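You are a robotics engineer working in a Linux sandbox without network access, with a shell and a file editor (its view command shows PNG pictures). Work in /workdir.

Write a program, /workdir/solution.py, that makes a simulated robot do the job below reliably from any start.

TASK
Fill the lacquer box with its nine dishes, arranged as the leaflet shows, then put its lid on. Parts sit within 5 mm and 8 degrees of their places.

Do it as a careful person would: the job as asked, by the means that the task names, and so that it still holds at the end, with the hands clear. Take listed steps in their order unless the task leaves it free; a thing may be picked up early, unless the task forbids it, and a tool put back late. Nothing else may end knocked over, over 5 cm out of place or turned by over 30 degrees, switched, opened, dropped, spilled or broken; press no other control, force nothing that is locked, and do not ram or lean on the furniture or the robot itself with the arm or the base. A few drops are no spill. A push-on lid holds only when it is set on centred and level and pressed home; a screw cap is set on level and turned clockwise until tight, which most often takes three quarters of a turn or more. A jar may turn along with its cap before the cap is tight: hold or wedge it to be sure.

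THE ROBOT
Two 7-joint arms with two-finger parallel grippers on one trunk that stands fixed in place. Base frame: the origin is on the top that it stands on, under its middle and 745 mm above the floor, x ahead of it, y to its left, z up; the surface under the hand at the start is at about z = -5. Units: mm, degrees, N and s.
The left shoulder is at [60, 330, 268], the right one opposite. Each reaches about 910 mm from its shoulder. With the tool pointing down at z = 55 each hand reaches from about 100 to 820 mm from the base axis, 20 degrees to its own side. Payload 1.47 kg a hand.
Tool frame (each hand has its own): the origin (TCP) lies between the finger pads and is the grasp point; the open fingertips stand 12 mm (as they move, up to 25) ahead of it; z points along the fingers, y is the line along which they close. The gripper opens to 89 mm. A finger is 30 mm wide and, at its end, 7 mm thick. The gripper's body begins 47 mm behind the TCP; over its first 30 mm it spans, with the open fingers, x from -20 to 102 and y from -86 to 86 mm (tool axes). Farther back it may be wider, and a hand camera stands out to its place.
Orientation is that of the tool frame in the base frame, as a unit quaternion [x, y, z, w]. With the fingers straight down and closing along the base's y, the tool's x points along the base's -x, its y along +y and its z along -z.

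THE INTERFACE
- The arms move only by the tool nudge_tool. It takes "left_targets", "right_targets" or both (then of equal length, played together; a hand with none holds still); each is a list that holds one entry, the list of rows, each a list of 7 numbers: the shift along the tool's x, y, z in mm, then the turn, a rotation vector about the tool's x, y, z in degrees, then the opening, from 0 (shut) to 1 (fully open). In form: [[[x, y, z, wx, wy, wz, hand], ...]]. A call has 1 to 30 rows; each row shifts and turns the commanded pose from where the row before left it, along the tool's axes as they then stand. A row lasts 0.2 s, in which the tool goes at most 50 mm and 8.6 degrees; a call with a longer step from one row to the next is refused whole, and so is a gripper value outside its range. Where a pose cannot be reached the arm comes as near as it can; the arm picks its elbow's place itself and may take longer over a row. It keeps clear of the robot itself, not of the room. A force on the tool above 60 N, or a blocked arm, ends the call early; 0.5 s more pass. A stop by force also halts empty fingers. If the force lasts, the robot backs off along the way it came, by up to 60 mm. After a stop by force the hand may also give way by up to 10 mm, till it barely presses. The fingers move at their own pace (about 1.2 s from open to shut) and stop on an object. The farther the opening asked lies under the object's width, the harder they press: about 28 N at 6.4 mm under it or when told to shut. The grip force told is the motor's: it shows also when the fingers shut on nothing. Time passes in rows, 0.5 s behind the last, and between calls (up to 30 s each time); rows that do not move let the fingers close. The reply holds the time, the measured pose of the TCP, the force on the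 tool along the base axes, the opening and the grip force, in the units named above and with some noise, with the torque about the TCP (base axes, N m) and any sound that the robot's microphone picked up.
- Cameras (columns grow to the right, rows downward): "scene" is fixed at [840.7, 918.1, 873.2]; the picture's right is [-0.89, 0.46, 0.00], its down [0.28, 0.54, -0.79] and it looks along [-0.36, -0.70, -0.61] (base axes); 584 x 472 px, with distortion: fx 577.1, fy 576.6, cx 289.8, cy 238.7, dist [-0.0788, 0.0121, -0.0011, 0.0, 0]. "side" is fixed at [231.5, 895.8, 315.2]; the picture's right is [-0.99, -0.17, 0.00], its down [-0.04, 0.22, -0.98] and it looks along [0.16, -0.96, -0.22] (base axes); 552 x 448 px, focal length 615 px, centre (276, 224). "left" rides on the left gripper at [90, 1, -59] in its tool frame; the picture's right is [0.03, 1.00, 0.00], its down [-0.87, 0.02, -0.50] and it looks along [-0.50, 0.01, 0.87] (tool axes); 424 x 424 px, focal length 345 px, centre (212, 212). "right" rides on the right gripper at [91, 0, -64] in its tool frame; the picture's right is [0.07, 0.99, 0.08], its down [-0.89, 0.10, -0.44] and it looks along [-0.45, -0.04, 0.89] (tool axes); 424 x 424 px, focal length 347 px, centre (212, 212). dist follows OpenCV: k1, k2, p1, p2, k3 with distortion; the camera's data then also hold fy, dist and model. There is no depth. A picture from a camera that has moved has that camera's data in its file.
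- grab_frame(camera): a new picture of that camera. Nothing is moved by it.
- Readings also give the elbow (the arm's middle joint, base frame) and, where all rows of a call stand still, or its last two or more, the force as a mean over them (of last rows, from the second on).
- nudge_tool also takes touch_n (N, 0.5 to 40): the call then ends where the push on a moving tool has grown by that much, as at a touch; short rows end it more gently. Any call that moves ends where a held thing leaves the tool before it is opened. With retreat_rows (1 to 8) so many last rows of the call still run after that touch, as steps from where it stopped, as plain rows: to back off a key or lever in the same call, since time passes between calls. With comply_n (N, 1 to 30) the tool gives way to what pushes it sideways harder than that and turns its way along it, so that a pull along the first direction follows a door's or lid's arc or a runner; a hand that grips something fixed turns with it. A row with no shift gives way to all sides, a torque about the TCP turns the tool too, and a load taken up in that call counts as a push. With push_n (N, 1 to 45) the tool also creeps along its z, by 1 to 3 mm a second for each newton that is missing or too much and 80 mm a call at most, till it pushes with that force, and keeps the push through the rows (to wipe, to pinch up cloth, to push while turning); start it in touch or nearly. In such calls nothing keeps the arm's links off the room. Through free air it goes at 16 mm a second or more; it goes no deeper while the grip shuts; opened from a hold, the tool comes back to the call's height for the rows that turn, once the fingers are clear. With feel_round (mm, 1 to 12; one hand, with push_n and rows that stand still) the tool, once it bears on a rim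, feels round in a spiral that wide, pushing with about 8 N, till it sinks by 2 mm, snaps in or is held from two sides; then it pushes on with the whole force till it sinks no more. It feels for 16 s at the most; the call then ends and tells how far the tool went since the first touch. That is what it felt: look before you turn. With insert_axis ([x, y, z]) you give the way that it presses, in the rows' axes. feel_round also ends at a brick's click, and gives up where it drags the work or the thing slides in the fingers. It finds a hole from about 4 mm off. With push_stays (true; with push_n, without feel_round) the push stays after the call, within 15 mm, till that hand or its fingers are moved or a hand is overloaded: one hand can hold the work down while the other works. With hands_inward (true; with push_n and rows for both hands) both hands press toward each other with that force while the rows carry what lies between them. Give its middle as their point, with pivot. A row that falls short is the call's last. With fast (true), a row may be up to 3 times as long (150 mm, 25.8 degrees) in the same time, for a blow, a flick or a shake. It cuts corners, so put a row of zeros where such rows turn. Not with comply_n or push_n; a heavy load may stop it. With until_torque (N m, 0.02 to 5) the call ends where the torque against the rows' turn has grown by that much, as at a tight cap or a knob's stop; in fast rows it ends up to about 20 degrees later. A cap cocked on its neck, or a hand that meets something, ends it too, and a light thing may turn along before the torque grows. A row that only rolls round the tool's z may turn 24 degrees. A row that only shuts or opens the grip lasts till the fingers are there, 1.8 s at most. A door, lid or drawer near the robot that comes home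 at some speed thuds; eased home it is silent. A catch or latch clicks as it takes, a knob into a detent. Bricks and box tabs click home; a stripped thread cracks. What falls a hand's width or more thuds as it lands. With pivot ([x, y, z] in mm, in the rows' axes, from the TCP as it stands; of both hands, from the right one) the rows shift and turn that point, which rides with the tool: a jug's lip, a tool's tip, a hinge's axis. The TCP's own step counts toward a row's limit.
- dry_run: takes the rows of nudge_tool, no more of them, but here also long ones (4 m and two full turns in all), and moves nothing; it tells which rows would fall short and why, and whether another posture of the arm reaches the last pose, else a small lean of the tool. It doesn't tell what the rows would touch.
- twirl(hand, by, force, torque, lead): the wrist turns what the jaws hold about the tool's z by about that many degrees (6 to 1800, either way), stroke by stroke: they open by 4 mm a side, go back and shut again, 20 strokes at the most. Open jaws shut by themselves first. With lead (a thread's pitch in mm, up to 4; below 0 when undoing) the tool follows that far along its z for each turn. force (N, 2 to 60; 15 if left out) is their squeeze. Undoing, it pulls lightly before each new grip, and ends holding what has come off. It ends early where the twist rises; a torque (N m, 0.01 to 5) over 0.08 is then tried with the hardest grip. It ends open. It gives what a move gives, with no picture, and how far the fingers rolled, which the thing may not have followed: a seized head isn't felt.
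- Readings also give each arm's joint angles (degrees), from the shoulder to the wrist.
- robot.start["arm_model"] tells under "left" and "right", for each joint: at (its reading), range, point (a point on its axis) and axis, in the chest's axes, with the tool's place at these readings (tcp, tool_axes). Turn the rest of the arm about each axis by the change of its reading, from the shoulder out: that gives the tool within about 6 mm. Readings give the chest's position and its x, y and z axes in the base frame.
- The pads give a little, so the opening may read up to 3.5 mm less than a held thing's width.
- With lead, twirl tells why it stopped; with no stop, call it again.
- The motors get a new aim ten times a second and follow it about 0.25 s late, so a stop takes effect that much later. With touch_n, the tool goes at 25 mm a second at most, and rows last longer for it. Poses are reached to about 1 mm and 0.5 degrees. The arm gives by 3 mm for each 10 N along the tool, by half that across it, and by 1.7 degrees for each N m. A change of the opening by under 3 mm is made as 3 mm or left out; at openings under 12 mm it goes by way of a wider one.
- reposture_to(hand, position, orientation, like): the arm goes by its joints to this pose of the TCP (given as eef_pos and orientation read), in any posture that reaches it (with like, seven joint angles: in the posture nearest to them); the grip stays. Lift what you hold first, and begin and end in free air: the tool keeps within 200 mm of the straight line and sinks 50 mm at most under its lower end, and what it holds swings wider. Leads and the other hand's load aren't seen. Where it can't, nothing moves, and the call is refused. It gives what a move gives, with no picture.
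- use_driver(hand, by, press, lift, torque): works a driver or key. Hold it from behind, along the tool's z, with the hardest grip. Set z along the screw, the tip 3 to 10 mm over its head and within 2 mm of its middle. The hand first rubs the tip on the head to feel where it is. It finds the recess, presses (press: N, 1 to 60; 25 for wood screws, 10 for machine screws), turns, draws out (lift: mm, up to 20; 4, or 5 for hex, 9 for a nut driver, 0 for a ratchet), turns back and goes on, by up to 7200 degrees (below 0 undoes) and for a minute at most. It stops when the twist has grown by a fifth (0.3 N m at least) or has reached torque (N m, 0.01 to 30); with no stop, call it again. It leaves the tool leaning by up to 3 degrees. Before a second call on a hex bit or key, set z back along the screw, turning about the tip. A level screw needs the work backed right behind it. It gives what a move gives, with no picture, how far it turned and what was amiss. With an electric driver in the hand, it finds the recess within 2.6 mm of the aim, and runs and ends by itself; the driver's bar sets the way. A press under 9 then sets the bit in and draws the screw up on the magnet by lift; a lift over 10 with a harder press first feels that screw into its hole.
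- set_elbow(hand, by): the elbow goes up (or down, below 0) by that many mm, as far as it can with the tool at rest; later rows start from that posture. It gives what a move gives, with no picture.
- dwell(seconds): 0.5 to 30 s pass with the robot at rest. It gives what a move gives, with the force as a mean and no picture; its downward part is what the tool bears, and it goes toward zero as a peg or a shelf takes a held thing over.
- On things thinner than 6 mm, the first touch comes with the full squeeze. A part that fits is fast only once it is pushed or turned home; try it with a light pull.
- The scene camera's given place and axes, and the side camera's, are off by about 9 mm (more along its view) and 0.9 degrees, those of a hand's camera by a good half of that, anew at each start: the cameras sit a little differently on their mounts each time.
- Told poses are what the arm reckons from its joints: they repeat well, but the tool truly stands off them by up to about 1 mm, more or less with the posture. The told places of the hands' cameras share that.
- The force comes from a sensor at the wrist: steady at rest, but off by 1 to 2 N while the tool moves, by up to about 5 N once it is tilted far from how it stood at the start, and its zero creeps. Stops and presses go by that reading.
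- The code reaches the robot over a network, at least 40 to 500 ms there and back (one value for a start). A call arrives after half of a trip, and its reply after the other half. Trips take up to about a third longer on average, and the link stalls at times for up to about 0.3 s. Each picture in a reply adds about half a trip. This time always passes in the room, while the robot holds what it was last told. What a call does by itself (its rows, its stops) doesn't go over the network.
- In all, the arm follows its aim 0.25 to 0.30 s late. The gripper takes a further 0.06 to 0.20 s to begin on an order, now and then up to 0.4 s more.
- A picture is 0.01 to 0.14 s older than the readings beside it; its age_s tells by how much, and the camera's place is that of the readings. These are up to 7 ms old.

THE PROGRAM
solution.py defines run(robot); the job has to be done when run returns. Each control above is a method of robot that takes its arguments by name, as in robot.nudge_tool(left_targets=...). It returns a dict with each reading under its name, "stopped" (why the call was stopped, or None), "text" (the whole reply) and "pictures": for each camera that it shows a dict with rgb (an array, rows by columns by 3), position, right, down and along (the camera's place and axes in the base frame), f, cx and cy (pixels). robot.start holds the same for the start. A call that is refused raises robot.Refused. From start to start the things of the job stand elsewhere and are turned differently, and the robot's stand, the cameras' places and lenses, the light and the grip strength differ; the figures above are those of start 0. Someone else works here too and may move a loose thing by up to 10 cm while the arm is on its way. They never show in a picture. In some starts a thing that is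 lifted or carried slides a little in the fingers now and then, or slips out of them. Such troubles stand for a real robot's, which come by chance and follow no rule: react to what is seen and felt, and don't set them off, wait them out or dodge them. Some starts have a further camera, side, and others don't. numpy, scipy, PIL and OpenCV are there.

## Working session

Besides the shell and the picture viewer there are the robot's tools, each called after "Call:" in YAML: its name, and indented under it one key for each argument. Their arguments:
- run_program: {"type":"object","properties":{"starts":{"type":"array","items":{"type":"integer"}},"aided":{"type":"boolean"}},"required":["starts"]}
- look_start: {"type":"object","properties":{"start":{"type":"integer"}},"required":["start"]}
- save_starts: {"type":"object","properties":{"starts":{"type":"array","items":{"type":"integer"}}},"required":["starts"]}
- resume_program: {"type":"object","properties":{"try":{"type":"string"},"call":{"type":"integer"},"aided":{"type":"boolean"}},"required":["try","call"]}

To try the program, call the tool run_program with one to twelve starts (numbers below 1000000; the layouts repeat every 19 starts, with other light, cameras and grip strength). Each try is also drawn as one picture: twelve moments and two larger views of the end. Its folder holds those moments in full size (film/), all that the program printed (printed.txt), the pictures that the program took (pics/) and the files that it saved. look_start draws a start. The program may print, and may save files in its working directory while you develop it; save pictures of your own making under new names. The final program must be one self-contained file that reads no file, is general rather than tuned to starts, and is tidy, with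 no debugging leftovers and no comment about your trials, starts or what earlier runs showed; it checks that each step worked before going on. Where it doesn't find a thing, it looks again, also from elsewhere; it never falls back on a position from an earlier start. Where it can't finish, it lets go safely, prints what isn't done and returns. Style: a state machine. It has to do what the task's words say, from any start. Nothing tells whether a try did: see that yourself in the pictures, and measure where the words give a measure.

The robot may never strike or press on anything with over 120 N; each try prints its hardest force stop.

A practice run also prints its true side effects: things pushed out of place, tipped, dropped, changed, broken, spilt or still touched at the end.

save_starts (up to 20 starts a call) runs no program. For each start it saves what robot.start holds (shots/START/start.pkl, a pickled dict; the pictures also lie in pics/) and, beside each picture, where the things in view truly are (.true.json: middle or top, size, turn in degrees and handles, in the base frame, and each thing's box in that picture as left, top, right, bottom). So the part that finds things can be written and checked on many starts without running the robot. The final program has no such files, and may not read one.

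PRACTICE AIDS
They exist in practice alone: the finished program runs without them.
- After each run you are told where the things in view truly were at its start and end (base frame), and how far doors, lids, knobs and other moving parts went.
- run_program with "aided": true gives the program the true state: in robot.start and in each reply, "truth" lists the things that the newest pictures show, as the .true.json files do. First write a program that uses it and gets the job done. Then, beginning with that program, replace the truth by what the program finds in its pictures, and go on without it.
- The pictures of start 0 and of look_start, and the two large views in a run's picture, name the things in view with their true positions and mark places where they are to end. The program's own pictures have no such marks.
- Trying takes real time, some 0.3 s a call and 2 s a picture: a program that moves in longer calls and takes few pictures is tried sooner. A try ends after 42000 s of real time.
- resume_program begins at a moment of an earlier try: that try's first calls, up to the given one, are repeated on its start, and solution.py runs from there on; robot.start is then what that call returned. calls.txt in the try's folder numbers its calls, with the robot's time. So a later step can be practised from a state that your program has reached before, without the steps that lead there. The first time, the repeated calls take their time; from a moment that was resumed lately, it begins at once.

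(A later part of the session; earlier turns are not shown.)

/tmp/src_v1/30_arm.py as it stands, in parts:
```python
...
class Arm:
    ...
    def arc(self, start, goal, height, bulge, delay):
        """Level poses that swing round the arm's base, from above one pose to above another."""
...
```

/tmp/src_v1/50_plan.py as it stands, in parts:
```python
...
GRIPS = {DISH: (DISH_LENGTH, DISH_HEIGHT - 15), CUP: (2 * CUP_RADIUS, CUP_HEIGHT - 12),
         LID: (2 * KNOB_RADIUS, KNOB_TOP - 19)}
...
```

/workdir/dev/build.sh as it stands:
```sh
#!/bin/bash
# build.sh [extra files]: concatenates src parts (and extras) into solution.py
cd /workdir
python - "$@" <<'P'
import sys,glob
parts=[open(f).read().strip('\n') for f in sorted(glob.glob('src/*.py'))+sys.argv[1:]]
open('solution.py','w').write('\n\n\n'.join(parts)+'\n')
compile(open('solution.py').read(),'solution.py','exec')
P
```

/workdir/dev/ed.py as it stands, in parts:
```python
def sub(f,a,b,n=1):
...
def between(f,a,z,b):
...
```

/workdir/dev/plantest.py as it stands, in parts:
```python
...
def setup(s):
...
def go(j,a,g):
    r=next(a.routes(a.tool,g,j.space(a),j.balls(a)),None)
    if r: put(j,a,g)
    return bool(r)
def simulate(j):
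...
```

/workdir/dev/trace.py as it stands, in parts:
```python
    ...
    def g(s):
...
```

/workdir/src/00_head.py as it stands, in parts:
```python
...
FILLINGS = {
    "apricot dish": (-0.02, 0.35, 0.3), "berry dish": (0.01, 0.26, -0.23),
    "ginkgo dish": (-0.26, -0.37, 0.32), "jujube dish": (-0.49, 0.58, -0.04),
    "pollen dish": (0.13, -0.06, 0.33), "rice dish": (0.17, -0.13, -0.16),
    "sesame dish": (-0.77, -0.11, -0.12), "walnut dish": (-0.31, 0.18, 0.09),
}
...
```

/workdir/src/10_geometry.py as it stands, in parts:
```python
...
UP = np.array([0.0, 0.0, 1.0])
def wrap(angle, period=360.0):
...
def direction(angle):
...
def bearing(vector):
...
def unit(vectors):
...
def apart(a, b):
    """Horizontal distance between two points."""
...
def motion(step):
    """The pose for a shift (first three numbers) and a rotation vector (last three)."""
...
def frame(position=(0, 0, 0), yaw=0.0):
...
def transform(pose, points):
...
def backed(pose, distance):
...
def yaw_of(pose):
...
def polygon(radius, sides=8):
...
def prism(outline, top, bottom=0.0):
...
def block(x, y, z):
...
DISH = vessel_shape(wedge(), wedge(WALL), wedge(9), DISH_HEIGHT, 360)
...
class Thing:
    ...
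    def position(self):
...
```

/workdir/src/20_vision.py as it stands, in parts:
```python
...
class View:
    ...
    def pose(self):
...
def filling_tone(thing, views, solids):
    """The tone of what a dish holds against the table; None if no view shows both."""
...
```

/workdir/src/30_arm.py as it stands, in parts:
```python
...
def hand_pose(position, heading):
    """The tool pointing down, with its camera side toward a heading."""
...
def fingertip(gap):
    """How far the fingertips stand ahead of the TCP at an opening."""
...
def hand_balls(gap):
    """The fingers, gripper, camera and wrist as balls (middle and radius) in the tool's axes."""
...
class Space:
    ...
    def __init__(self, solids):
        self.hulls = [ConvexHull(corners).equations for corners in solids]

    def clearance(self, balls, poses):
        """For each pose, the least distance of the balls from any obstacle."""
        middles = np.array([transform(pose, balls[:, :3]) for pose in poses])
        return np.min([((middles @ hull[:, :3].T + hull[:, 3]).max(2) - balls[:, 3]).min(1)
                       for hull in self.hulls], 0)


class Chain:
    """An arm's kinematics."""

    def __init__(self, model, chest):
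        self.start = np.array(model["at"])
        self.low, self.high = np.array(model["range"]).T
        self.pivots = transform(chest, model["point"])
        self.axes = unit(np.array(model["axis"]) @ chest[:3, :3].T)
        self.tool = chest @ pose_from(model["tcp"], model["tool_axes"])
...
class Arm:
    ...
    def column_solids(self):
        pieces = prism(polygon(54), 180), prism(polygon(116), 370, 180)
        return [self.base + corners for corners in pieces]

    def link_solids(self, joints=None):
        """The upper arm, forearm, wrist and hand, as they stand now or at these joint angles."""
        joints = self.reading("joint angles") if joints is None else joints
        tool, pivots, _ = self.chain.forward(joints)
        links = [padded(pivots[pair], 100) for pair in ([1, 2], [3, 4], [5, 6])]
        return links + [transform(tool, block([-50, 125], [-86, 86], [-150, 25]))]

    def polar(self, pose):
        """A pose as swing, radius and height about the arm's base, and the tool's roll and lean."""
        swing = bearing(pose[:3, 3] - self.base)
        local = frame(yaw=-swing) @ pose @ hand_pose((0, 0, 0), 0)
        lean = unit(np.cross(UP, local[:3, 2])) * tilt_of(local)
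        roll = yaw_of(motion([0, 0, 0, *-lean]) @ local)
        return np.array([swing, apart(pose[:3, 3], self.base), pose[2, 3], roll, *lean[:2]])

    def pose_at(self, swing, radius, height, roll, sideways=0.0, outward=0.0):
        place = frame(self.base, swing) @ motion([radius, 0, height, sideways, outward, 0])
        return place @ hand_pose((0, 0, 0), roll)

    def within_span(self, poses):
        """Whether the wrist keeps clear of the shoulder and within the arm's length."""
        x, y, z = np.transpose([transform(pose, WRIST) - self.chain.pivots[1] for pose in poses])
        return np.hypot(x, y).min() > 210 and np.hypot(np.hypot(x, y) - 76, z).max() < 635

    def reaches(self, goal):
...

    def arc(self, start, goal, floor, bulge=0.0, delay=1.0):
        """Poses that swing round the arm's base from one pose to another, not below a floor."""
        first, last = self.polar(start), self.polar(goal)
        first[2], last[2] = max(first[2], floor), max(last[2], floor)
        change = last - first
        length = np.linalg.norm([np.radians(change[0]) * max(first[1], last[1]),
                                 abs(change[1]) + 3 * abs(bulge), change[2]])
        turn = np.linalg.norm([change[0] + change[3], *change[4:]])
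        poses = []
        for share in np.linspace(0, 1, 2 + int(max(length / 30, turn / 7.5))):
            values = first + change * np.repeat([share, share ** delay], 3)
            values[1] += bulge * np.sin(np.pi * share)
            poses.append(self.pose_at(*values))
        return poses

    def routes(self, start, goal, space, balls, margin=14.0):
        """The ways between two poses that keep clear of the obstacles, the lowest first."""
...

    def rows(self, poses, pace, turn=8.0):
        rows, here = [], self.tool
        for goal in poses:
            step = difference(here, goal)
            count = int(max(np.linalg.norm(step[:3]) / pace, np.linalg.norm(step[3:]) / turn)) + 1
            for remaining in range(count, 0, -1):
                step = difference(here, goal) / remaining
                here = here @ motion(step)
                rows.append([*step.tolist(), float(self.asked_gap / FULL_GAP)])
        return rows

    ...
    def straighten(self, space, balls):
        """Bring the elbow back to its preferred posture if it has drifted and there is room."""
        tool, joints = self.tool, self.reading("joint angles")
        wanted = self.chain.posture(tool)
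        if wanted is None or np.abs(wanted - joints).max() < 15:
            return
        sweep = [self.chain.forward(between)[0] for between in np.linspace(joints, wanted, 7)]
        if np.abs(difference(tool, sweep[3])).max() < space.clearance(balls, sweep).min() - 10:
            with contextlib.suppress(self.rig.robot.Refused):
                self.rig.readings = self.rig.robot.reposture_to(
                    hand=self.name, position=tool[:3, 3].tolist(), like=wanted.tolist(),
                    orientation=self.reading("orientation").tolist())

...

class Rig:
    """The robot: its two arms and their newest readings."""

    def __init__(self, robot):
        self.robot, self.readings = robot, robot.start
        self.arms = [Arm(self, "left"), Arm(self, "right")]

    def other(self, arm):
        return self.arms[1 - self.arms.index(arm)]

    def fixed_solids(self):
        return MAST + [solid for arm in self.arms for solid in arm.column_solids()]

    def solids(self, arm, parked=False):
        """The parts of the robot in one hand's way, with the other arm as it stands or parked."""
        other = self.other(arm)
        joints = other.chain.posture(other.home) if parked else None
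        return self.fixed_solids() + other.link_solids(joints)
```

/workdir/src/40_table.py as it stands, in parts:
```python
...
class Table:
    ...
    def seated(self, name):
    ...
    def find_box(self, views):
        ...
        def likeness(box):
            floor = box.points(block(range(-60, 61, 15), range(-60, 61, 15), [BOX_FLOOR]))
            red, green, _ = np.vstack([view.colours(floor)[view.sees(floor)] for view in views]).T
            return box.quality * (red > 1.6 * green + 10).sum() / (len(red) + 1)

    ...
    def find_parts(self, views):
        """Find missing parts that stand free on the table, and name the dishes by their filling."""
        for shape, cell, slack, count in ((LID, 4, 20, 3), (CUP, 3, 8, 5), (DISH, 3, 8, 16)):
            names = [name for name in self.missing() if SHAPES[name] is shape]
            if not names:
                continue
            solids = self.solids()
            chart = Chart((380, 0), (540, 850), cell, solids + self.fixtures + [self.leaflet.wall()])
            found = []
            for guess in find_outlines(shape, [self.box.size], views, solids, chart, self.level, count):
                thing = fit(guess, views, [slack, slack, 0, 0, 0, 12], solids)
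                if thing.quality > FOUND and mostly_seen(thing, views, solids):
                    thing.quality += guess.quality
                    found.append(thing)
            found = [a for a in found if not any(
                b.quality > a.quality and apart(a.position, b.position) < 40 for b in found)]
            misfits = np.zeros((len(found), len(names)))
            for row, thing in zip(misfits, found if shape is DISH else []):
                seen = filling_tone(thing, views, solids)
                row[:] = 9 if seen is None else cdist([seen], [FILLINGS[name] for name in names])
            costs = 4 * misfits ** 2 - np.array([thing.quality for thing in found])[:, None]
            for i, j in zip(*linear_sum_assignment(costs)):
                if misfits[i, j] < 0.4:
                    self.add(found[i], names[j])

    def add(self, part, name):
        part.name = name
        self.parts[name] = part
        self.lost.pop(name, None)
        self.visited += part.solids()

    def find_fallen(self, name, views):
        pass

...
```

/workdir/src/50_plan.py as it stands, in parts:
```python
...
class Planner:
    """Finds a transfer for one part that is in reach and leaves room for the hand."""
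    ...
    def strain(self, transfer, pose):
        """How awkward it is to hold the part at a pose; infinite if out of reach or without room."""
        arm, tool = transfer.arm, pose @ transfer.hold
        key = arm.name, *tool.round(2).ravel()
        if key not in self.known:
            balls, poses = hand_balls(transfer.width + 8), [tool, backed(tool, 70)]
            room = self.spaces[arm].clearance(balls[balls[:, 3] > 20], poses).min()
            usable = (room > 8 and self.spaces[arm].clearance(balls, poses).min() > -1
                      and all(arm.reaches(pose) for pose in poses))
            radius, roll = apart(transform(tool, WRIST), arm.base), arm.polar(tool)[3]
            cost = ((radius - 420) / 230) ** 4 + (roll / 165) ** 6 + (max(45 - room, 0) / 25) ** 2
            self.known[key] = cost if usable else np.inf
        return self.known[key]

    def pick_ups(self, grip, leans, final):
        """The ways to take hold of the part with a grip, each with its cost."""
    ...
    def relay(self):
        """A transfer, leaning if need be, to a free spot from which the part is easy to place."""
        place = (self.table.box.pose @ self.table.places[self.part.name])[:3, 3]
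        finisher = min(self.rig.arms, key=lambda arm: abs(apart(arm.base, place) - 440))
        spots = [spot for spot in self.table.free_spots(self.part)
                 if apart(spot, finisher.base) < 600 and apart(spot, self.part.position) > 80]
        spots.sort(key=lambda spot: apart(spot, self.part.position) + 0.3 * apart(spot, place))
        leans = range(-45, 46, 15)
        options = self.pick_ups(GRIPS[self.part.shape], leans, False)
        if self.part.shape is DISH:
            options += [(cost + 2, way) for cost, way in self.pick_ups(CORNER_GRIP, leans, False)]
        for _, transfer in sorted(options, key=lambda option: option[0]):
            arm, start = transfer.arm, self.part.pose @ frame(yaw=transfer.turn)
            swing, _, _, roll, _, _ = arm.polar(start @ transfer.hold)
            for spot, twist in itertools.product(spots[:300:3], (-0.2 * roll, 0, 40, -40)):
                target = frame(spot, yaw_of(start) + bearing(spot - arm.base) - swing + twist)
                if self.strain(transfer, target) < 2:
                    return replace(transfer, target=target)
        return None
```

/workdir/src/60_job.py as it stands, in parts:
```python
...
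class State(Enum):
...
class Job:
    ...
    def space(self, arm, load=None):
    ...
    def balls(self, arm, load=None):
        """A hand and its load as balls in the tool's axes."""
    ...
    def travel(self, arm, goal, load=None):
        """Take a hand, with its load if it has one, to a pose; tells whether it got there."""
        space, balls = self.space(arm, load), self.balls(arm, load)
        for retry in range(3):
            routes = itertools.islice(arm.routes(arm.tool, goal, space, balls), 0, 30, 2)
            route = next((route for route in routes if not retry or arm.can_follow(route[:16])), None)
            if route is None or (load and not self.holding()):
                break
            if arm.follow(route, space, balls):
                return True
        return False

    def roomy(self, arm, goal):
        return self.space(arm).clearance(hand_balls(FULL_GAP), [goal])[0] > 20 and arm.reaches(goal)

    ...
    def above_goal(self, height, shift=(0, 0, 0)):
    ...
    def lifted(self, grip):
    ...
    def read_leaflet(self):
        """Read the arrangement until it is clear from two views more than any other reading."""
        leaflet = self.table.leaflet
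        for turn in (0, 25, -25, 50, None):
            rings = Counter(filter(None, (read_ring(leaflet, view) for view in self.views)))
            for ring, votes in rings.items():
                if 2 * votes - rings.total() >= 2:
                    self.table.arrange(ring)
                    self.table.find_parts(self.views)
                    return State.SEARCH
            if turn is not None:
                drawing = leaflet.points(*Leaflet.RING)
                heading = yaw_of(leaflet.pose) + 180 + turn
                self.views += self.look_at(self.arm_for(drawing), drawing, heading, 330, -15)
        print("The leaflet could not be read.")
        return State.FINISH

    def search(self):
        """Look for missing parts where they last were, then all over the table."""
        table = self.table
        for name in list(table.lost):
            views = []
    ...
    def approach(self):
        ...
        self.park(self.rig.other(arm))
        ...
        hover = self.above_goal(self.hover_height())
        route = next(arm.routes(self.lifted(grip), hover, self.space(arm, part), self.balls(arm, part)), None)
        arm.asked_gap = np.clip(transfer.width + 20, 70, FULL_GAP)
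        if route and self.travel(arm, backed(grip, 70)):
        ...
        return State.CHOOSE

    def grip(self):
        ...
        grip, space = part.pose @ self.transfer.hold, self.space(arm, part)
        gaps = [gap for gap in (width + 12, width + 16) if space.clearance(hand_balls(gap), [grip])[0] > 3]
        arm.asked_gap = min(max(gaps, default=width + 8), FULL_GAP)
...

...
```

```bash
cd /workdir/dev; cat > t.py <<'E'
from plantest import *
for s,n in((2,'pollen dish'),(3,'berry dish'),(8,'jujube dish')):
    j=setup(s); simulate(j); t=j.table; p=t.parts[n]; P=Planner(j.rig,t,p,set())
    names=['leaf','box']+[q.name[:3] for q in t.parts.values() if q is not p for _ in q.solids()]+['table','wall','mast','pole','brack','colL','shL','colR','shR','l1','l2','l3','hand']
    print(s,n,p.position,p.size)
    for g in(GRIPS[DISH],CORNER_GRIP):
      for h in g.headings:
        for lean in range(-60,61,15):
            w=g.width*p.size; tool=p.pose@backed(hand_pose(np.multiply(g.point,p.size),h)@motion([0,0,0,0,lean,0]),fingertip(w))
            a=j.rig.arms[0]; b=hand_balls(w+8); m=transform(tool,b[:,:3])
            D=np.array([(m@H[:,:3].T+H[:,3]).max(1)-b[:,3]-np.where(b[:,3]>20,8,-1) for H in P.spaces[a].hulls]); i,k=np.unravel_index(D.argmin(),D.shape)
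            if D.min()>-16: print('  ',h,lean,round(D.min()),names[i],b[k],[(a.reaches(tool),a.reaches(backed(tool,70))) for a in j.rig.arms],a.polar(tool).round())
E
python t.py | sed 's/np.True_/T/g; s/np.False_/F/g; s/True/T/g; s/False/F/g; s/  */ /g'
```

```text
Found no way to put the pollen dish in its place.
2 pollen dish [114. 210. -6.] 0.9659316976127321
 90 -30 -12 juj [ 98. 0. -72. 27.] [(T, T), (T, T)] [-64. 142. 30. 25. -13. 27.]
 90 -15 -5 shL [ 0. 0. -155. 50.] [(F, T), (T, T)] [-65. 137. 32. 26. -6. 14.]
 -90 15 -13 colL [ 98. 0. -72. 27.] [(F, T), (T, T)] [ -65. 137. 32. -154. -6. 14.]
 -90 30 4 shL [ 98. 0. -72. 27.] [(T, T), (T, T)] [ -64. 142. 30. -155. -13. 27.]
 -90 45 -1 shL [ 98. 0. -72. 27.] [(T, T), (T, T)] [ -63. 146. 26. -156. -18. 41.]
 -90 60 -1 apr [ 0. -52.21 -65. 22. ] [(T, T), (T, T)] [ -62. 149. 21. -157. -24. 55.]
 0 -15 1 shL [ 0. 0. -155. 50.] [(F, F), (T, T)] [-77. 148. 28. -52. 12. 9.]
 180 15 1 shL [ 0. 0. -155. 50.] [(F, F), (T, T)] [-77. 148. 28. 128. 12. 9.]
Found no way to put the berry dish in its place.
3 berry dish [ 81. 198. -5.] 0.9659316976127321
 90 -30 4 shL [ 0. 0. -155. 50.] [(T, T), (T, T)] [-85. 138. 31. -64. 27. 13.]
 90 60 -8 colL [ 0. 52.21 -65. 22. ] [(T, T), (T, F)] [-73. 128. 22. -76. -58. -14.]
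 -90 30 3 shL [ 98. 0. -72. 27.] [(T, T), (T, T)] [-85. 138. 31. 116. 27. 13.]
 -90 45 -3 pole [ 0. 0. -290. 57.] [(T, T), (T, T)] [-87. 140. 27. 118. 40. 21.]
 0 30 -13 colL [ 98. 0. -72. 27.] [(T, T), (T, T)] [ -84. 118. 27. -155. -13. 27.]
 0 45 1 shL [ 98. 0. -72. 27.] [(F, F), (T, T)] [ -83. 122. 24. -156. -18. 41.]
 0 60 -2 ric [ 0. -18. -100. 38.] [(T, T), (T, T)] [ -83. 124. 20. -156. -24. 55.]
 180 -30 -9 ric [ 98. 0. -72. 27.] [(T, T), (T, T)] [-84. 118. 27. 25. -13. 27.]
Found no way to put the jujube dish in its place.
8 jujube dish [ 25. 212. -9.] 0.9561978969306556
 90 -30 -15 shL [ 0. 0. -155. 50.] [(F, T), (T, T)] [-112. 125. 26. -78. 29. 6.]
 90 45 -11 shL [ 0. 0. -155. 50.] [(T, T), (T, T)] [-99. 122. 23. -91. -45. 1.]
 90 60 6 shL [ 98. 0. -72. 27.] [(T, T), (T, T)] [-98. 122. 18. -92. -60. 3.]
 -90 30 -15 shL [ 0. 0. -155. 50.] [(F, T), (T, T)] [-112. 125. 26. 102. 29. 6.]
 -90 45 2 shL [ 98. 0. -72. 27.] [(T, T), (T, T)] [-114. 126. 23. 104. 44. 11.]
 -90 60 6 shL [ 98. 0. -72. 27.] [(F, F), (T, T)] [-115. 127. 18. 105. 58. 16.]
 180 -30 -2 pole [ 0. 0. -290. 57.] [(T, T), (T, T)] [-108. 107. 23. 8. -4. 30.]
```

```bash
cd /workdir/dev; cat > e1.py <<'E'
from ed import *
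sub('arm','''        pieces = prism(polygon(54), 180), prism(polygon(116), 370, 180)
        return [self.base + corners for corners in pieces]
''','''        shoulder = np.vstack([polygon(54) + UP * 170, prism(polygon(100), 350, 215)])
        return [self.base + prism(polygon(54), 170), self.base + shoulder]
''')
sub('arm','''        """The upper arm, forearm, wrist and hand, as they stand now or at these joint angles."""''','''        """The upper arm, forearm, wrist, hand and shoulder, now or at these joint angles."""''')
sub('arm','''        return links + [transform(tool, block([-50, 125], [-86, 86], [-150, 25]))]
''','''        hand = transform(tool, block([-50, 125], [-86, 86], [-150, 25]))
        return [*links, hand, self.base + prism(polygon(120), 370, 185)]
''')
sub('plan','range(-45, 46, 15)','range(-60, 61, 15)')
E
python e1.py; python plantest.py 0 1 2 3 7 8 11 15
```

```text
0 True ber:r15 wal:r-15
1 True pol:r30
Found no way to put the pollen dish in its place.
2 False xpol
Found no way to put the berry dish in its place.
3 False xber
7 True gin:r-30 ber:r-15 xric ric:r30 juj:r30
Found no way to put the jujube dish in its place.
8 False xjuj
11 True pol:l-15 gin:r30
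15 True pin:l-15
```

```bash
cd /workdir/dev; cat > t.py <<'E'
from plantest import *
for s,n in((2,'pollen dish'),(3,'berry dish'),(8,'jujube dish')):
    j=setup(s); simulate(j); t=j.table; p=t.parts[n]; P=Planner(j.rig,t,p,set())
    names=['leaf','box']+[q.name[:3] for q in t.parts.values() if q is not p for _ in q.solids()]+['table','wall','mast','pole','brack','colL','shL','colR','shR','l1','l2','l3','hand','osh']
    tr=j.transfer=P.relay(); a=tr.arm; j.part=p; grip=p.pose@tr.hold; hover=j.above_goal(25)
    print(s,n,tr.key,a.polar(grip).round(),a.polar(hover).round(),tr.target[:2,3])
    for tag,A,B,b in(('load',j.lifted(grip),hover,j.balls(a,p)),('go',backed(grip,70),a.home,j.balls(a))):
        print(tag,next(a.routes(A,B,j.space(a,p),b),None) is not None)
        for fl,bu in((0,0),(30,0),(30,70)):
            o=[]
            for tool in a.arc(A,B,A[2,3]+fl,bu)[:7]:
                m=transform(tool,b[:,:3]); D=np.array([(m@H[:,:3].T+H[:,3]).max(1)-b[:,3] for H in P.spaces[a].hulls]); i,k=np.unravel_index(D.argmin(),D.shape); o.append(f'{names[i]}{D.min():.0f}/{b[k,3]:.0f}'+('' if a.within_span([tool]) else '!'))
            print('  ',fl,bu,*o)
E
python t.py
```

```text
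Found no way to put the pollen dish in its place.
2 pollen dish ('left', 0, -90, 45, False) [ -63.  146.   26. -156.  -18.   41.] [  39.  431.   51. -157.  -18.   41.] [385. 590.]
load False
   0 0 table15/0 table15/0 table16/0 table16/0 box13/7 box6/4 box-3/0
   30 0 shL4/27 shL13/27 shL22/27 shL30/27 box27/0 box25/0 box25/0
   30 70 shL4/27 shL17/27 apr29/4 box32/4 box25/0 box25/0 box25/0
go True
   0 0 apr29/4 apr40/4 juj46/4 shL51/27 shL53/27 shL56/27 shL58/27
   30 0 shL43/27 shL45/27 shL48/27 shL51/27 shL53/27 shL56/27 shL58/27
   30 70 shL43/27 shL54/27 shL65/27 shL76/27 shL86/27 shL95/27 shL103/27
Found no way to put the berry dish in its place.
3 berry dish ('left', 0, 90, -30, False) [-85. 138.  31. -64.  27.  13.] [ -29.  313.   56. -102.   29.   -6.] [340. 185.]
load False
   0 0 table15/0 table16/0 pole9/57 pole-3/57 pole-13/57 pole-21/57 pole4/57
   30 0 shL28/50 pole23/57 pole9/57 pole-3/57 pole-13/57 pole-21/57 pole4/57
   30 70 shL28/50 pole15/57 pole-7/57 pole-28/57 pole-46/57 pole-35/57 brack-17/27
go False
   0 0 pole21/57 pole6/57 pole-5/57 pole-12/57 pole-16/57 pole1/57 shL29/22
   30 0 pole21/57 pole5/57 pole-6/57 pole-13/57 pole-16/57 pole7/57 shL26/18
   30 70 pole21/57 pole-2/57 pole-20/57 pole-35/57 pole-28/57 pole9/57 brack43/27
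Found no way to put the jujube dish in its place.
8 jujube dish ('left', 0, -90, 45, False) [-114.  126.   23.  104.   44.   11.] [-40. 333.  48.  86.  45.  -3.] [325. 125.]
load False
   0 0 table15/0 table16/0 table16/0 table17/0 table17/0 brack8/52 mast3/22
   30 0 shL5/27 shL16/27 shL26/27 shL36/27 mast28/22 mast12/22 mast3/22
   30 70 shL5/27 shL21/27 shL36/27 mast25/22 mast1/22 mast-5/18 brack-17/22
go False
   0 0 shL13/27 shL16/27 shL27/27 shL40/26 shL32/22 shL21/22 pole5/57
   30 0 shL8/27 shL16/27 shL27/27 shL23/22 shL14/22 shL9/22 pole5/57
   30 70 shL8/27 shL22/27 shL36/27 brack32/22 brack19/22 pole12/57 pole-14/57
```

```bash
cd /workdir/dev; cat > e1.py <<'E'
from ed import *
between('arm','    def clearance(self','class Chain','''    def distances(self, balls, poses):
        """For each obstacle and pose, the distance of the nearest ball."""
        middles = np.array([transform(pose, balls[:, :3]) for pose in poses])
        return np.array([((middles @ hull[:, :3].T + hull[:, 3]).max(2) - balls[:, 3]).min(1)
                         for hull in self.hulls])

    def clearance(self, balls, *poses):
        return self.distances(balls, poses).min()


''')
sub('arm','[ConvexHull(corners).equations for corners in solids]','[np.unique(ConvexHull(corners).equations.round(4), axis=0) for corners in solids]')
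between('arm','    def polar(self','    def within_span','''    def polar(self, pose):
        """A pose as swing, radius and height about the arm's base, and the tool's roll and lean."""
        swing, down = bearing(pose[:3, 3] - self.base), -pose[2, :3]
        lean = unit(np.cross(down, UP)) * np.degrees(np.arccos(min(down[2], 1)))
        roll = wrap(yaw_of(pose @ motion([0, 0, 0, *-lean])) - swing)
        return np.array([swing, apart(pose[:3, 3], self.base), pose[2, 3], roll, *lean[:2]])

    def pose_at(self, swing, radius, height, roll, lean_x=0.0, lean_y=0.0):
        level = hand_pose(self.base + direction(swing) * radius + UP * height, swing + roll)
        return level @ motion([0, 0, 0, lean_x, lean_y, 0])

''')
between('arm','    def arc(self','    def rows(self','')
sub('arm','space.clearance(balls, sweep).min()','space.clearance(balls, *sweep)')
sub('arm','''class Rig:''','''class Routes:
    """The ways of a hand between two poses that keep clear of obstacles, the simplest first."""

    MARGIN = 14.0

    def __init__(self, arm, start, goal, space, balls):
        self.arm, self.space, self.balls = arm, space, balls
        self.first, self.last = arm.polar(start), arm.polar(goal)
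        self.ends = [(pose[:2, 3], space.distances(balls, [pose])) for pose in (start, goal)]

    def leg(self, a, b):
        """The poses that swing round the arm's base from one polar pose to another."""
        swing, radius, height, roll, *lean = b - a
        length = np.linalg.norm([np.radians(swing) * max(a[1], b[1]), radius, height])
        count = int(max(length / 30, np.linalg.norm([swing + roll, *lean]) / 7.5))
        return [self.arm.pose_at(*values) for values in np.linspace(a, b, count + 2)[1:]]

    def clear(self, a, b):
        """Whether a leg keeps the margin, or near an end of the way what room there is."""
        poses, needed = self.leg(a, b), self.MARGIN
        for place, rooms in self.ends:
            gone = np.linalg.norm(np.array(poses)[:, :2, 3] - place, axis=1)
            needed = np.minimum(needed, rooms - 1 + 0.15 * gone)
        return self.arm.within_span(poses) and (self.space.distances(self.balls, poses) > needed).all()

    def arcs(self):
        """Straight or bulging ways at ever greater heights."""
        low, high = sorted((self.first[2], self.last[2]))
        floors = {max(high + lift, low) for lift in (-400, -150, -50, 0, 15, 30, 50, 80, 140)}
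        for floor, bulge in itertools.product(sorted(floors), (0, 60, -60)):
            a, b = self.first.copy(), self.last.copy()
            a[2], b[2] = max(a[2], floor), max(b[2], floor)
            corners = [self.first, a, (a + b) / 2 + [0, bulge, 0, 0, 0, 0], b, self.last]
            if all(self.clear(*pair) for pair in itertools.pairwise(corners)):
                yield corners

    def detours(self):
        """Ways found by growing a tree of clear legs from each end until the two meet."""
        trees, chance = ([[self.first]], [[self.last]]), np.random.default_rng(0)
        for side in [0, 1] * 1000:
            branch, other = (tree[chance.integers(len(tree))] for tree in (trees[side], trees[1 - side]))
            corner = branch[-1] + (other[0] - branch[-1]) * chance.uniform(0, 0.3)
            corner[:4] += chance.normal([0, 0, 15, 0], [15, 55, 45, 30])
            if abs(corner[3]) < 165 and self.clear(branch[-1], corner):
                trees[side].append([*branch, corner])
                if self.clear(corner, other[-1]):
                    yield [*branch, corner, *other[::-1]][::1 - 2 * side]

    def __iter__(self):
        for corners in itertools.chain(self.arcs(), self.detours()):
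            yield [pose for pair in itertools.pairwise(corners) for pose in self.leg(*pair)]


class Rig:''')
sub('plan','balls[balls[:, 3] > 20], poses).min()','balls[balls[:, 3] > 20], *poses)')
sub('plan','clearance(balls, poses).min()','clearance(balls, *poses)')
sub('job','[goal])[0]','goal)')
sub('job','[grip])[0]','grip)')
sub('job','arm.routes(arm.tool,','Routes(arm, arm.tool,')
sub('job','''        route = next(arm.routes(self.lifted(grip), hover, self.space(arm, part), self.balls(arm, part)), None)
''','''        routes = Routes(arm, self.lifted(grip), hover, self.space(arm, part), self.balls(arm, part))
        route = next(iter(routes), None)
''')
sub('/workdir/dev/plantest.py','next(a.routes(a.tool,g,j.space(a),j.balls(a)),None)','next(iter(Routes(a,a.tool,g,j.space(a),j.balls(a))),None)')
E
python e1.py; python --version; time python plantest.py
```

```text
Python 3.13.15
0 True ber:r15 wal:r-15
1 True pol:r30
2 True pol:l45 ses:l-15 apr:l0C wal:l-15
3 True ber:l-30
4 True juj:r-15
5 True pin:r-15
6 True apr:r-15
7 True gin:r-30 ber:r-15 ric:r15 juj:r30
Found no way to put the jujube dish in its place.
8 False xjuj
9 True ric:r30
10 True 
11 True pol:l-15 gin:r30
12 True pol:r-15
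13 True 
14 True ses:l30
15 True ses:l-15 (4s) pin:l-15
16 True ric:r-15 pin:l-15
17 True ber:l15 juj:r-30
18 True ric:r-15
real	0m27.928s
user	0m27.936s
sys	0m0.100s
```

```bash
cd /workdir/dev; cat > t.py <<'E'
from plantest import *
for s,n in((8,'jujube dish'),):
    j=setup(s); simulate(j); t=j.table; p=t.parts[n]; P=Planner(j.rig,t,p,set())
    print([(round(c,1),x.key) for g in(GRIPS[DISH],CORNER_GRIP) for c,x in P.pick_ups(g,range(-60,61,5),False)])
    names=['leaf','box']+[q.name[:3] for q in t.parts.values() if q is not p for _ in q.solids()]+['table','wall','mast','pole','brack','colL','shL','colR','shR','l1','l2','l3','hand','osh']
    tr=j.transfer=P.relay(); a=tr.arm; j.part=p; grip=p.pose@tr.hold; hover=j.above_goal(25)
    print(s,n,tr.key,a.polar(grip).round(),a.polar(hover).round(),tr.target[:2,3],{q.name[:3]:q.position[:2].round() for q in t.parts.values() if not t.seated(q.name)})
    for tag,A,B,b in(('load',j.lifted(grip),hover,j.balls(a,p)),('go',backed(grip,70),a.home,j.balls(a))):
        R=Routes(a,A,B,j.space(a,p),b); t0=time.time(); c=next(R.detours(),None); print(tag,c and np.round(c),time.time()-t0,next(R.arcs(),None))
        for q in R.leg(R.first,R.last)[:9]:
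            D=R.space.distances(b,[q])[:,0]; print('  ',a.polar(q).round(),[f'{names[i]}{D[i]:.0f}' for i in np.argsort(D)[:3]],a.within_span([q]))
E
python t.py
```

```text
Found no way to put the jujube dish in its place.
[(np.float64(5.8), ('left', 0, 90, 55, False)), (np.float64(6.0), ('left', 0, 90, 60, False)), (np.float64(4.5), ('left', 0, -90, 45, False)), (np.float64(4.1), ('left', 0, -90, 50, False)), (np.float64(6.6), ('right', 0, -90, 60, False))]
8 jujube dish ('left', 0, -90, 45, False) [-114.  126.   23.  104.   -0.   45.] [-40. 333.  48.  86.  -0.  45.] [325. 125.] {'lid': array([293., 357.]), 'pin': array([ 168., -156.]), 'juj': array([ 25., 212.])}
load None 3.7743074893951416 None
   [-109.  139.   39.  103.   -0.   45.] ['table16', 'colL35', 'shL36'] True
   [-104.  152.   39.  101.   -0.   45.] ['table16', 'colL44', 'shL46'] True
   [-100.  165.   40.  100.   -0.   45.] ['table17', 'brack39', 'mast45'] True
   [-95. 178.  40.  99.  -0.  45.] ['table17', 'brack24', 'mast28'] True
   [-91. 191.  41.  98.  -0.  45.] ['brack8', 'mast12', 'table18'] True
   [-86. 204.  42.  97.  -0.  45.] ['mast3', 'brack6', 'pole11'] True
   [-82. 217.  42.  96.  -0.  45.] ['pole-10', 'mast-9', 'brack-0'] True
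   [-77. 230.  43.  95.  -0.  45.] ['pole-33', 'brack-8', 'mast-7'] True
   [-72. 243.  44.  93.  -0.  45.] ['pole-54', 'brack-14', 'mast2'] True
go [[-133.  146.   72.  123.   -0.   45.]
 [-168.  134.   32.  101.    0.   45.]
 [-137.  196.  139.   98.    0.   35.]
 [-106.  165.  125.  112.    0.   30.]
 [  -6.  344.  226.   15.    0.   27.]
 [  30.  358.  231.  -50.    0.   22.]
 [  26.  315.  211.  -60.    0.   22.]
 [  29.  305.  181.  -62.    0.   20.]
 [  27.  281.  243.  -70.    0.   12.]
 [  60.  260.  330.  -90.   -0.    0.]] 0.40726494789123535 None
   [-127.  149.   81.  116.   -0.   44.] ['shL9', 'colL46', 'table68'] True
   [-120.  153.   89.  109.   -0.   42.] ['shL10', 'colL46', 'brack68'] True
   [-114.  157.   97.  102.   -0.   41.] ['shL22', 'colL45', 'brack63'] True
   [-108.  160.  106.   95.   -0.   39.] ['shL25', 'colL40', 'mast56'] True
   [-102.  164.  114.   89.   -0.   38.] ['shL16', 'colL33', 'mast48'] True
   [-96. 168. 122.  82.  -0.  36.] ['shL7', 'colL26', 'mast51'] False
   [-89. 171. 131.  75.  -0.  35.] ['shL2', 'colL30', 'mast47'] False
   [-83. 175. 139.  68.  -0.  33.] ['shL-0', 'colL33', 'mast53'] False
   [-77. 179. 147.  61.  -0.  32.] ['shL-7', 'colL33', 'mast62'] False
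```

```bash
cd /workdir/dev; cat > e1.py <<'E'
from ed import *
between('arm','    def polar(self','    def within_span','''    def polar(self, pose):
        """A pose as the wrist's swing and radius about the base, and the tool's height, roll and lean."""
        wrist, down = transform(pose, WRIST), -pose[2, :3]
        swing = bearing(wrist - self.base)
        lean = unit(np.cross(down, UP)) * np.degrees(np.arccos(min(down[2], 1)))
        roll = wrap(yaw_of(pose @ motion([0, 0, 0, *-lean])) - swing)
        return np.array([swing, apart(wrist, self.base), pose[2, 3], roll, *lean[:2]])

    def pose_at(self, swing, radius, height, roll, lean_x=0.0, lean_y=0.0):
        pose = hand_pose(UP * height, swing + roll) @ motion([0, 0, 0, lean_x, lean_y, 0])
        pose[:2, 3] = (self.base + direction(swing) * radius - transform(pose, WRIST))[:2]
        return pose

''')
between('arm','    def detours(self','    def __iter__','''    def detours(self):
        """Ways found by growing a tree of clear legs from each end until the two meet."""
        trees, chance = ([[self.first]], [[self.last]]), np.random.default_rng(0)
        spread = np.array([15, 55, 45, 30, 10, 10])
        for side in [0, 1] * 1000:
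            branch, others = trees[side][chance.integers(len(trees[side]))], trees[1 - side]
            corner = branch[-1] + (others[0][0] - branch[-1]) * chance.uniform(0, 0.3)
            corner[:4] += chance.normal([0, 0, 15, 0], spread[:4]) * chance.random()
            if abs(corner[3]) < 165 and self.clear(branch[-1], corner):
                trees[side].append([*branch, corner])
                other = min(others, key=lambda other: np.linalg.norm((other[-1] - corner) / spread))
                if self.clear(corner, other[-1]):
                    yield self.shortened([*branch, corner, *other[::-1]][::1 - 2 * side])

    def shortened(self, corners):
        kept = corners[:1]
        for corner, following in itertools.pairwise(corners[1:]):
            if not self.clear(kept[-1], following):
                kept.append(corner)
        return kept + corners[-1:]

''')
sub('plan','''            radius, roll = apart(transform(tool, WRIST), arm.base), arm.polar(tool)[3]
''','''            _, radius, _, roll, _, _ = arm.polar(tool)
''')
between('plan','            swing, _, _, roll, _, _ = arm.polar(start','                if self.strain(transfer, target) < 2','''            for spot, twist in itertools.product(spots[:300:3], (0, 30, -30, 60, -60, 100, -100)):
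                target = frame(spot, yaw_of(start) + twist)
''')
sub('plan','''            arm, start = transfer.arm, self.part.pose @ frame(yaw=transfer.turn)''','''            start = self.part.pose @ frame(yaw=transfer.turn)''')
E
python e1.py; time python plantest.py
```

```text
0 True ber:r15 wal:r-15
1 True pol:r30
2 True pol:l45 (4s) ses:l-15 apr:l0C wal:l-15
3 True ber:l-30
4 True juj:r-15
5 True pin:r-15
6 True apr:r-15
7 True gin:l-30 ber:l-15 ric:r15 juj:r30
8 True juj:l45 (4s)
9 True ric:r-30
10 True 
11 True pol:l-15 gin:r-30
12 True pol:r-15
13 True 
14 True ses:l30
15 True ses:l-15 pin:l-15
16 True ric:r-15 pin:l-15
17 True ber:l15 juj:r-30
18 True ric:r-15
real	0m32.317s
user	0m31.864s
sys	0m0.102s
```

```bash
cd /workdir/dev; cat > e1.py <<'E'
from ed import *
between('table','            misfits = np.zeros((len(found), len(names)))','    def add(self','''            misfits = np.zeros((len(found), len(names)))
            for row, thing in zip(misfits, found if shape is DISH else []):
                thing.tone = filling_tone(thing, views, solids)
                row[:] = 9 if thing.tone is None else cdist([thing.tone], [FILLINGS[name] for name in names])
            costs = 4 * misfits ** 2 - np.array([thing.quality for thing in found])[:, None]
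            for i, j in zip(*linear_sum_assignment(costs)):
                if misfits[i, j] < 0.55:
                    self.add(found[i], names[j])

    def compare_dishes(self):
        """Name all the dishes at once, so that a camera's colour cast cancels out."""
        dishes = [self.parts[name] for name in FILLINGS]
        misfits = cdist([dish.tone for dish in dishes], list(FILLINGS.values()))
        for dish, kind in zip(dishes, linear_sum_assignment(misfits ** 2)[1]):
            self.add(dish, list(FILLINGS)[kind])

''')
sub('job','''            return State.FINISH
        return State.CHOOSE

    def choose''','''            return State.FINISH
        if self.visits[State.SEARCH] == 1:
            table.compare_dishes()
        return State.CHOOSE

    def choose''')
E
python e1.py; cd ..; dev/build.sh dev/trace.py dev/hooks.py
```

```text
(no output)
```

Call:
run_program:
  starts: [39,40,41,45,46,43]
  aided: true

```text
start 39: the program ran to its end; ended at 322 s after 145 calls; force stops 0; side effects: feast pine pollen sweet is still touched; picture: runs/015_start39/film.png
truly, at the start (base frame, mm): lacquer box base middle [412.0, 49.0, 2.0], turned -106.0 degrees; jujube dish middle [356.0, 567.0, 7.0], turned 159.0 degrees; rice puff dish middle [385.0, -204.0, 7.0], turned 1.0 degrees; ginkgo nut dish middle [278.0, 205.0, 7.0], turned 142.0 degrees; dried apricot dish middle [320.0, -127.0, 7.0], turned 16.0 degrees; black sesame sweet dish middle [280.0, 397.0, 7.0], turned -177.0 degrees; pine pollen sweet dish middle [200.0, -220.0, 7.0], turned 40.0 degrees; berry sweet dish middle [230.0, 97.0, 7.0], turned 68.0 degrees; walnut dish middle [201.0, 513.0, 7.0], turned -27.0 degrees; pine nut cup middle [120.0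, -37.0, 15.0], turned 152.0 degrees; lacquer box lid middle [669.0, 461.0, 32.0], turned 141.0 degrees; lacquer box leaflet middle [642.0, -19.0, 122.0], turned -109.0 degrees
truly, at the end (base frame, mm): lacquer box base middle [412.0, 49.0, 2.0], turned -106.0 degrees; jujube dish middle [356.0, 567.0, 7.0], turned 159.0 degrees; rice puff dish middle [385.0, -204.0, 7.0], turned 1.0 degrees; ginkgo nut dish middle [278.0, 205.0, 7.0], turned 142.0 degrees; dried apricot dish middle [320.0, -127.0, 7.0], turned 16.0 degrees; black sesame sweet dish middle [280.0, 397.0, 7.0], turned -177.0 degrees; pine pollen sweet dish middle [200.0, -221.0, 7.0], turned 40.0 degrees; berry sweet dish middle [230.0, 97.0, 7.0], turned 68.0 degrees; walnut dish middle [201.0, 513.0, 7.0], turned -27.0 degrees; pine nut cup middle [120.0, -37.0, 15.0], turned 152.0 degrees; lacquer box lid middle [669.0, 461.0, 32.0], turned 141.0 degrees
Traceback (most recent call last):
  File "solution.py", line 1728, in run
    try: _run(L)
         ~~~~^^^
  File "solution.py", line 1656, in run
    Job(robot).run()
    ~~~~~~~~~~~~~~^^
  File "solution.py", line 1322, in run
    state = getattr(self, state.name.lower())()
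  File "solution.py", line 1682, in g
    if name=='grip': x=f'gap {s.transfer.arm.gap-s.width:.1f}'
                                                 ^^^^^^^
AttributeError: 'Job' object has no attribute 'width'

start 40: the program ran to its end; ended at 290 s after 160 calls; force stops 0; side effects: feast pine pollen sweet is still touched; picture: runs/015_start40/film.png
truly, at the start (base frame, mm): lacquer box base middle [312.0, 219.0, 4.0], turned 102.0 degrees; jujube dish middle [245.0, 62.0, 9.0], turned 70.0 degrees; rice puff dish middle [205.0, -149.0, 9.0], turned 100.0 degrees; ginkgo nut dish middle [307.0, -38.0, 9.0], turned -97.0 degrees; dried apricot dish middle [120.0, 66.0, 9.0], turned 33.0 degrees; black sesame sweet dish middle [-13.0, 483.0, 9.0], turned -111.0 degrees; pine pollen sweet dish middle [114.0, 210.0, 9.0], turned -129.0 degrees; berry sweet dish middle [308.0, -154.0, 9.0], turned 74.0 degrees; walnut dish middle [187.0, 392.0, 9.0], turned -71.0 degrees; pine nut cup middle [346.0, 449.0, 17.0], turned -6.0 degrees; lacquer box lid middle [221.0, 681.0, 33.0], turned 39.0 degrees; lacquer box leaflet middle [536.0, 265.0, 136.0], turned -83.0 degrees
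truly, at the end (base frame, mm): lacquer box base middle [312.0, 219.0, 4.0], turned 102.0 degrees; jujube dish middle [245.0, 62.0, 9.0], turned 70.0 degrees; rice puff dish middle [205.0, -149.0, 9.0], turned 100.0 degrees; ginkgo nut dish middle [307.0, -38.0, 9.0], turned -97.0 degrees; dried apricot dish middle [120.0, 66.0, 9.0], turned 33.0 degrees; black sesame sweet dish middle [-13.0, 483.0, 9.0], turned -111.0 degrees; pine pollen sweet dish middle [131.0, 158.0, 9.0], turned -119.0 degrees; berry sweet dish middle [308.0, -154.0, 9.0], turned 74.0 degrees; walnut dish middle [187.0, 392.0, 9.0], turned -71.0 degrees; pine nut cup middle [346.0, 449.0, 17.0], turned -6.0 degrees; lacquer box lid middle [221.0, 681.0, 33.0], turned 39.0 degrees; lacquer box leaflet middle [536.0, 265.0, 136.0], turned -83.0 degrees
Traceback (most recent call last):
  File "solution.py", line 1728, in run
    try: _run(L)
         ~~~~^^^
  File "solution.py", line 1656, in run
    Job(robot).run()
    ~~~~~~~~~~~~~~^^
  File "solution.py", line 1322, in run
    state = getattr(self, state.name.lower())()
  File "solution.py", line 1682, in g
    if name=='grip': x=f'gap {s.transfer.arm.gap-s.width:.1f}'
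                                                 ^^^^^^^
AttributeError: 'Job' object has no attribute 'width'

start 41: the program ran to its end; ended at 164 s after 82 calls; force stops 0; side effects: feast pine pollen sweet is still touched; picture: runs/015_start41/film.png
truly, at the start (base frame, mm): lacquer box base middle [349.0, -18.0, 5.0], turned -76.0 degrees; jujube dish middle [242.0, 227.0, 11.0], turned 145.0 degrees; rice puff dish middle [114.0, 64.0, 11.0], turned -33.0 degrees; ginkgo nut dish middle [360.0, 139.0, 11.0], turned 76.0 degrees; dried apricot dish middle [391.0, -190.0, 11.0], turned 123.0 degrees; black sesame sweet dish middle [148.0, -73.0, 11.0], turned -16.0 degrees; pine pollen sweet dish middle [229.0, -203.0, 11.0], turned 76.0 degrees; berry sweet dish middle [81.0, 198.0, 11.0], turned 121.0 degrees; walnut dish middle [484.0, -291.0, 11.0], turned 77.0 degrees; pine nut cup middle [291.0, -401.0, 18.0], turned -65.0 degrees; lacquer box lid middle [385.0, 420.0, 34.0], turned 36.0 degrees; lacquer box leaflet middle [609.0, 68.0, 123.0], turned -84.0 degrees; shed crock middle [701.0, -417.0, 74.0], turned -64.0 degrees
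truly, at the end (base frame, mm): lacquer box base middle [349.0, -18.0, 5.0], turned -76.0 degrees; jujube dish middle [242.0, 227.0, 11.0], turned 145.0 degrees; rice puff dish middle [114.0, 64.0, 11.0], turned -33.0 degrees; ginkgo nut dish middle [360.0, 139.0, 11.0], turned 76.0 degrees; dried apricot dish middle [391.0, -190.0, 11.0], turned 123.0 degrees; black sesame sweet dish middle [148.0, -73.0, 11.0], turned -16.0 degrees; pine pollen sweet dish middle [229.0, -203.0, 11.0], turned 76.0 degrees; berry sweet dish middle [81.0, 198.0, 11.0], turned 121.0 degrees; walnut dish middle [484.0, -291.0, 11.0], turned 77.0 degrees; pine nut cup middle [291.0, -401.0, 18.0], turned -65.0 degrees; lacquer box lid middle [385.0, 420.0, 34.0], turned 36.0 degrees
Traceback (most recent call last):
  File "solution.py", line 1728, in run
    try: _run(L)
         ~~~~^^^
  File "solution.py", line 1656, in run
    Job(robot).run()
    ~~~~~~~~~~~~~~^^
  File "solution.py", line 1322, in run
    state = getattr(self, state.name.lower())()
  File "solution.py", line 1682, in g
    if name=='grip': x=f'gap {s.transfer.arm.gap-s.width:.1f}'
                                                 ^^^^^^^
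AttributeError: 'Job' object has no attribute 'width'

start 45: the program ran to its end; ended at 174 s after 86 calls; force stops 0; side effects: feast pine pollen sweet is still touched; picture: runs/015_start45/film.png
truly, at the start (base frame, mm): lacquer box base middle [343.0, 59.0, 11.0], turned -95.0 degrees; jujube dish middle [144.0, 166.0, 17.0], turned 18.0 degrees; rice puff dish middle [42.0, 142.0, 17.0], turned 60.0 degrees; ginkgo nut dish middle [77.0, -210.0, 17.0], turned 156.0 degrees; dried apricot dish middle [295.0, 458.0, 17.0], turned -43.0 degrees; black sesame sweet dish middle [284.0, 267.0, 17.0], turned 65.0 degrees; pine pollen sweet dish middle [465.0, 239.0, 17.0], turned -135.0 degrees; berry sweet dish middle [164.0, -183.0, 17.0], turned -33.0 degrees; walnut dish middle [398.0, -299.0, 17.0], turned 52.0 degrees; pine nut cup middle [153.0, 56.0, 25.0], turned 168.0 degrees; lacquer box lid middle [505.0, 430.0, 43.0], turned -173.0 degrees; lacquer box leaflet middle [625.0, -58.0, 126.0], turned -95.0 degrees
truly, at the end (base frame, mm): lacquer box base middle [343.0, 59.0, 11.0], turned -95.0 degrees; jujube dish middle [144.0, 166.0, 17.0], turned 18.0 degrees; rice puff dish middle [42.0, 142.0, 17.0], turned 60.0 degrees; ginkgo nut dish middle [77.0, -210.0, 17.0], turned 156.0 degrees; dried apricot dish middle [295.0, 458.0, 17.0], turned -43.0 degrees; black sesame sweet dish middle [284.0, 267.0, 17.0], turned 65.0 degrees; pine pollen sweet dish middle [465.0, 239.0, 17.0], turned -135.0 degrees; berry sweet dish middle [164.0, -183.0, 17.0], turned -33.0 degrees; walnut dish middle [398.0, -299.0, 17.0], turned 52.0 degrees; pine nut cup middle [153.0, 56.0, 25.0], turned 168.0 degrees; lacquer box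 lid middle [505.0, 430.0, 43.0], turned -173.0 degrees; lacquer box leaflet middle [625.0, -58.0, 126.0], turned -95.0 degrees
Traceback (most recent call last):
  File "solution.py", line 1728, in run
    try: _run(L)
         ~~~~^^^
  File "solution.py", line 1656, in run
    Job(robot).run()
    ~~~~~~~~~~~~~~^^
  File "solution.py", line 1322, in run
    state = getattr(self, state.name.lower())()
  File "solution.py", line 1682, in g
    if name=='grip': x=f'gap {s.transfer.arm.gap-s.width:.1f}'
                                                 ^^^^^^^
AttributeError: 'Job' object has no attribute 'width'

start 46: the program ran to its end; ended at 139 s after 80 calls; force stops 0; side effects: feast pine pollen sweet is still touched; picture: runs/015_start46/film.png
truly, at the start (base frame, mm): lacquer box base middle [362.0, -60.0, 1.0], turned -63.0 degrees; jujube dish middle [25.0, 212.0, 6.0], turned 80.0 degrees; rice puff dish middle [515.0, -309.0, 6.0], turned -97.0 degrees; ginkgo nut dish middle [141.0, 68.0, 6.0], turned -105.0 degrees; dried apricot dish middle [114.0, -74.0, 6.0], turned 30.0 degrees; black sesame sweet dish middle [355.0, -468.0, 6.0], turned 131.0 degrees; pine pollen sweet dish middle [510.0, -201.0, 6.0], turned -103.0 degrees; berry sweet dish middle [298.0, -350.0, 6.0], turned -1.0 degrees; walnut dish middle [294.0, 174.0, 6.0], turned -131.0 degrees; pine nut cup middle [168.0, -156.0, 13.0], turned -72.0 degrees; lacquer box lid middle [293.0, 357.0, 29.0], turned 176.0 degrees; lacquer box leaflet middle [611.0, 64.0, 129.0], turned -62.0 degrees
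truly, at the end (base frame, mm): lacquer box base middle [362.0, -60.0, 1.0], turned -63.0 degrees; jujube dish middle [25.0, 212.0, 6.0], turned 80.0 degrees; rice puff dish middle [515.0, -309.0, 6.0], turned -97.0 degrees; ginkgo nut dish middle [141.0, 68.0, 6.0], turned -105.0 degrees; dried apricot dish middle [114.0, -74.0, 6.0], turned 30.0 degrees; black sesame sweet dish middle [355.0, -468.0, 6.0], turned 131.0 degrees; pine pollen sweet dish middle [510.0, -201.0, 6.0], turned -103.0 degrees; berry sweet dish middle [298.0, -350.0, 6.0], turned -1.0 degrees; walnut dish middle [294.0, 174.0, 6.0], turned -131.0 degrees; pine nut cup middle [168.0, -156.0, 13.0], turned -72.0 degrees; lacquer box lid middle [293.0, 357.0, 29.0], turned 176.0 degrees; lacquer box leaflet middle [611.0, 64.0, 129.0], turned -62.0 degrees
Traceback (most recent call last):
  File "solution.py", line 1728, in run
    try: _run(L)
         ~~~~^^^
  File "solution.py", line 1656, in run
    Job(robot).run()
    ~~~~~~~~~~~~~~^^
  File "solution.py", line 1322, in run
    state = getattr(self, state.name.lower())()
  File "solution.py", line 1682, in g
    if name=='grip': x=f'gap {s.transfer.arm.gap-s.width:.1f}'
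                                                 ^^^^^^^
AttributeError: 'Job' object has no attribute 'width'

start 43: the program ran to its end; ended at 142 s after 76 calls; force stops 0; side effects: feast pine pollen sweet is still touched; picture: runs/015_start43/film.png
truly, at the start (base frame, mm): lacquer box base middle [468.0, -101.0, 4.0], turned -88.0 degrees; jujube dish middle [620.0, -253.0, 10.0], turned -129.0 degrees; rice puff dish middle [271.0, 151.0, 10.0], turned 106.0 degrees; ginkgo nut dish middle [329.0, -249.0, 10.0], turned 42.0 degrees; dried apricot dish middle [492.0, -312.0, 10.0], turned -34.0 degrees; black sesame sweet dish middle [498.0, -520.0, 10.0], turned -86.0 degrees; pine pollen sweet dish middle [227.0, 25.0, 10.0], turned -153.0 degrees; berry sweet dish middle [251.0, 275.0, 10.0], turned -59.0 degrees; walnut dish middle [460.0, 83.0, 10.0], turned -108.0 degrees; pine nut cup middle [205.0, -423.0, 18.0], turned -66.0 degrees; lacquer box lid middle [460.0, 346.0, 35.0], turned -84.0 degrees; lacquer box leaflet middle [741.0, -71.0, 134.0], turned -76.0 degrees
truly, at the end (base frame, mm): lacquer box base middle [468.0, -101.0, 4.0], turned -88.0 degrees; jujube dish middle [620.0, -253.0, 10.0], turned -129.0 degrees; rice puff dish middle [271.0, 151.0, 10.0], turned 106.0 degrees; ginkgo nut dish middle [329.0, -249.0, 10.0], turned 42.0 degrees; dried apricot dish middle [492.0, -312.0, 10.0], turned -34.0 degrees; black sesame sweet dish middle [498.0, -520.0, 10.0], turned -86.0 degrees; pine pollen sweet dish middle [227.0, 25.0, 10.0], turned -153.0 degrees; berry sweet dish middle [251.0, 275.0, 10.0], turned -59.0 degrees; walnut dish middle [460.0, 83.0, 10.0], turned -108.0 degrees; pine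 nut cup middle [205.0, -423.0, 18.0], turned -66.0 degrees; lacquer box lid middle [460.0, 346.0, 35.0], turned -84.0 degrees
Traceback (most recent call last):
  File "solution.py", line 1728, in run
    try: _run(L)
         ~~~~^^^
  File "solution.py", line 1656, in run
    Job(robot).run()
    ~~~~~~~~~~~~~~^^
  File "solution.py", line 1322, in run
    state = getattr(self, state.name.lower())()
  File "solution.py", line 1682, in g
    if name=='grip': x=f'gap {s.transfer.arm.gap-s.width:.1f}'
                                                 ^^^^^^^
AttributeError: 'Job' object has no attribute 'width'
```

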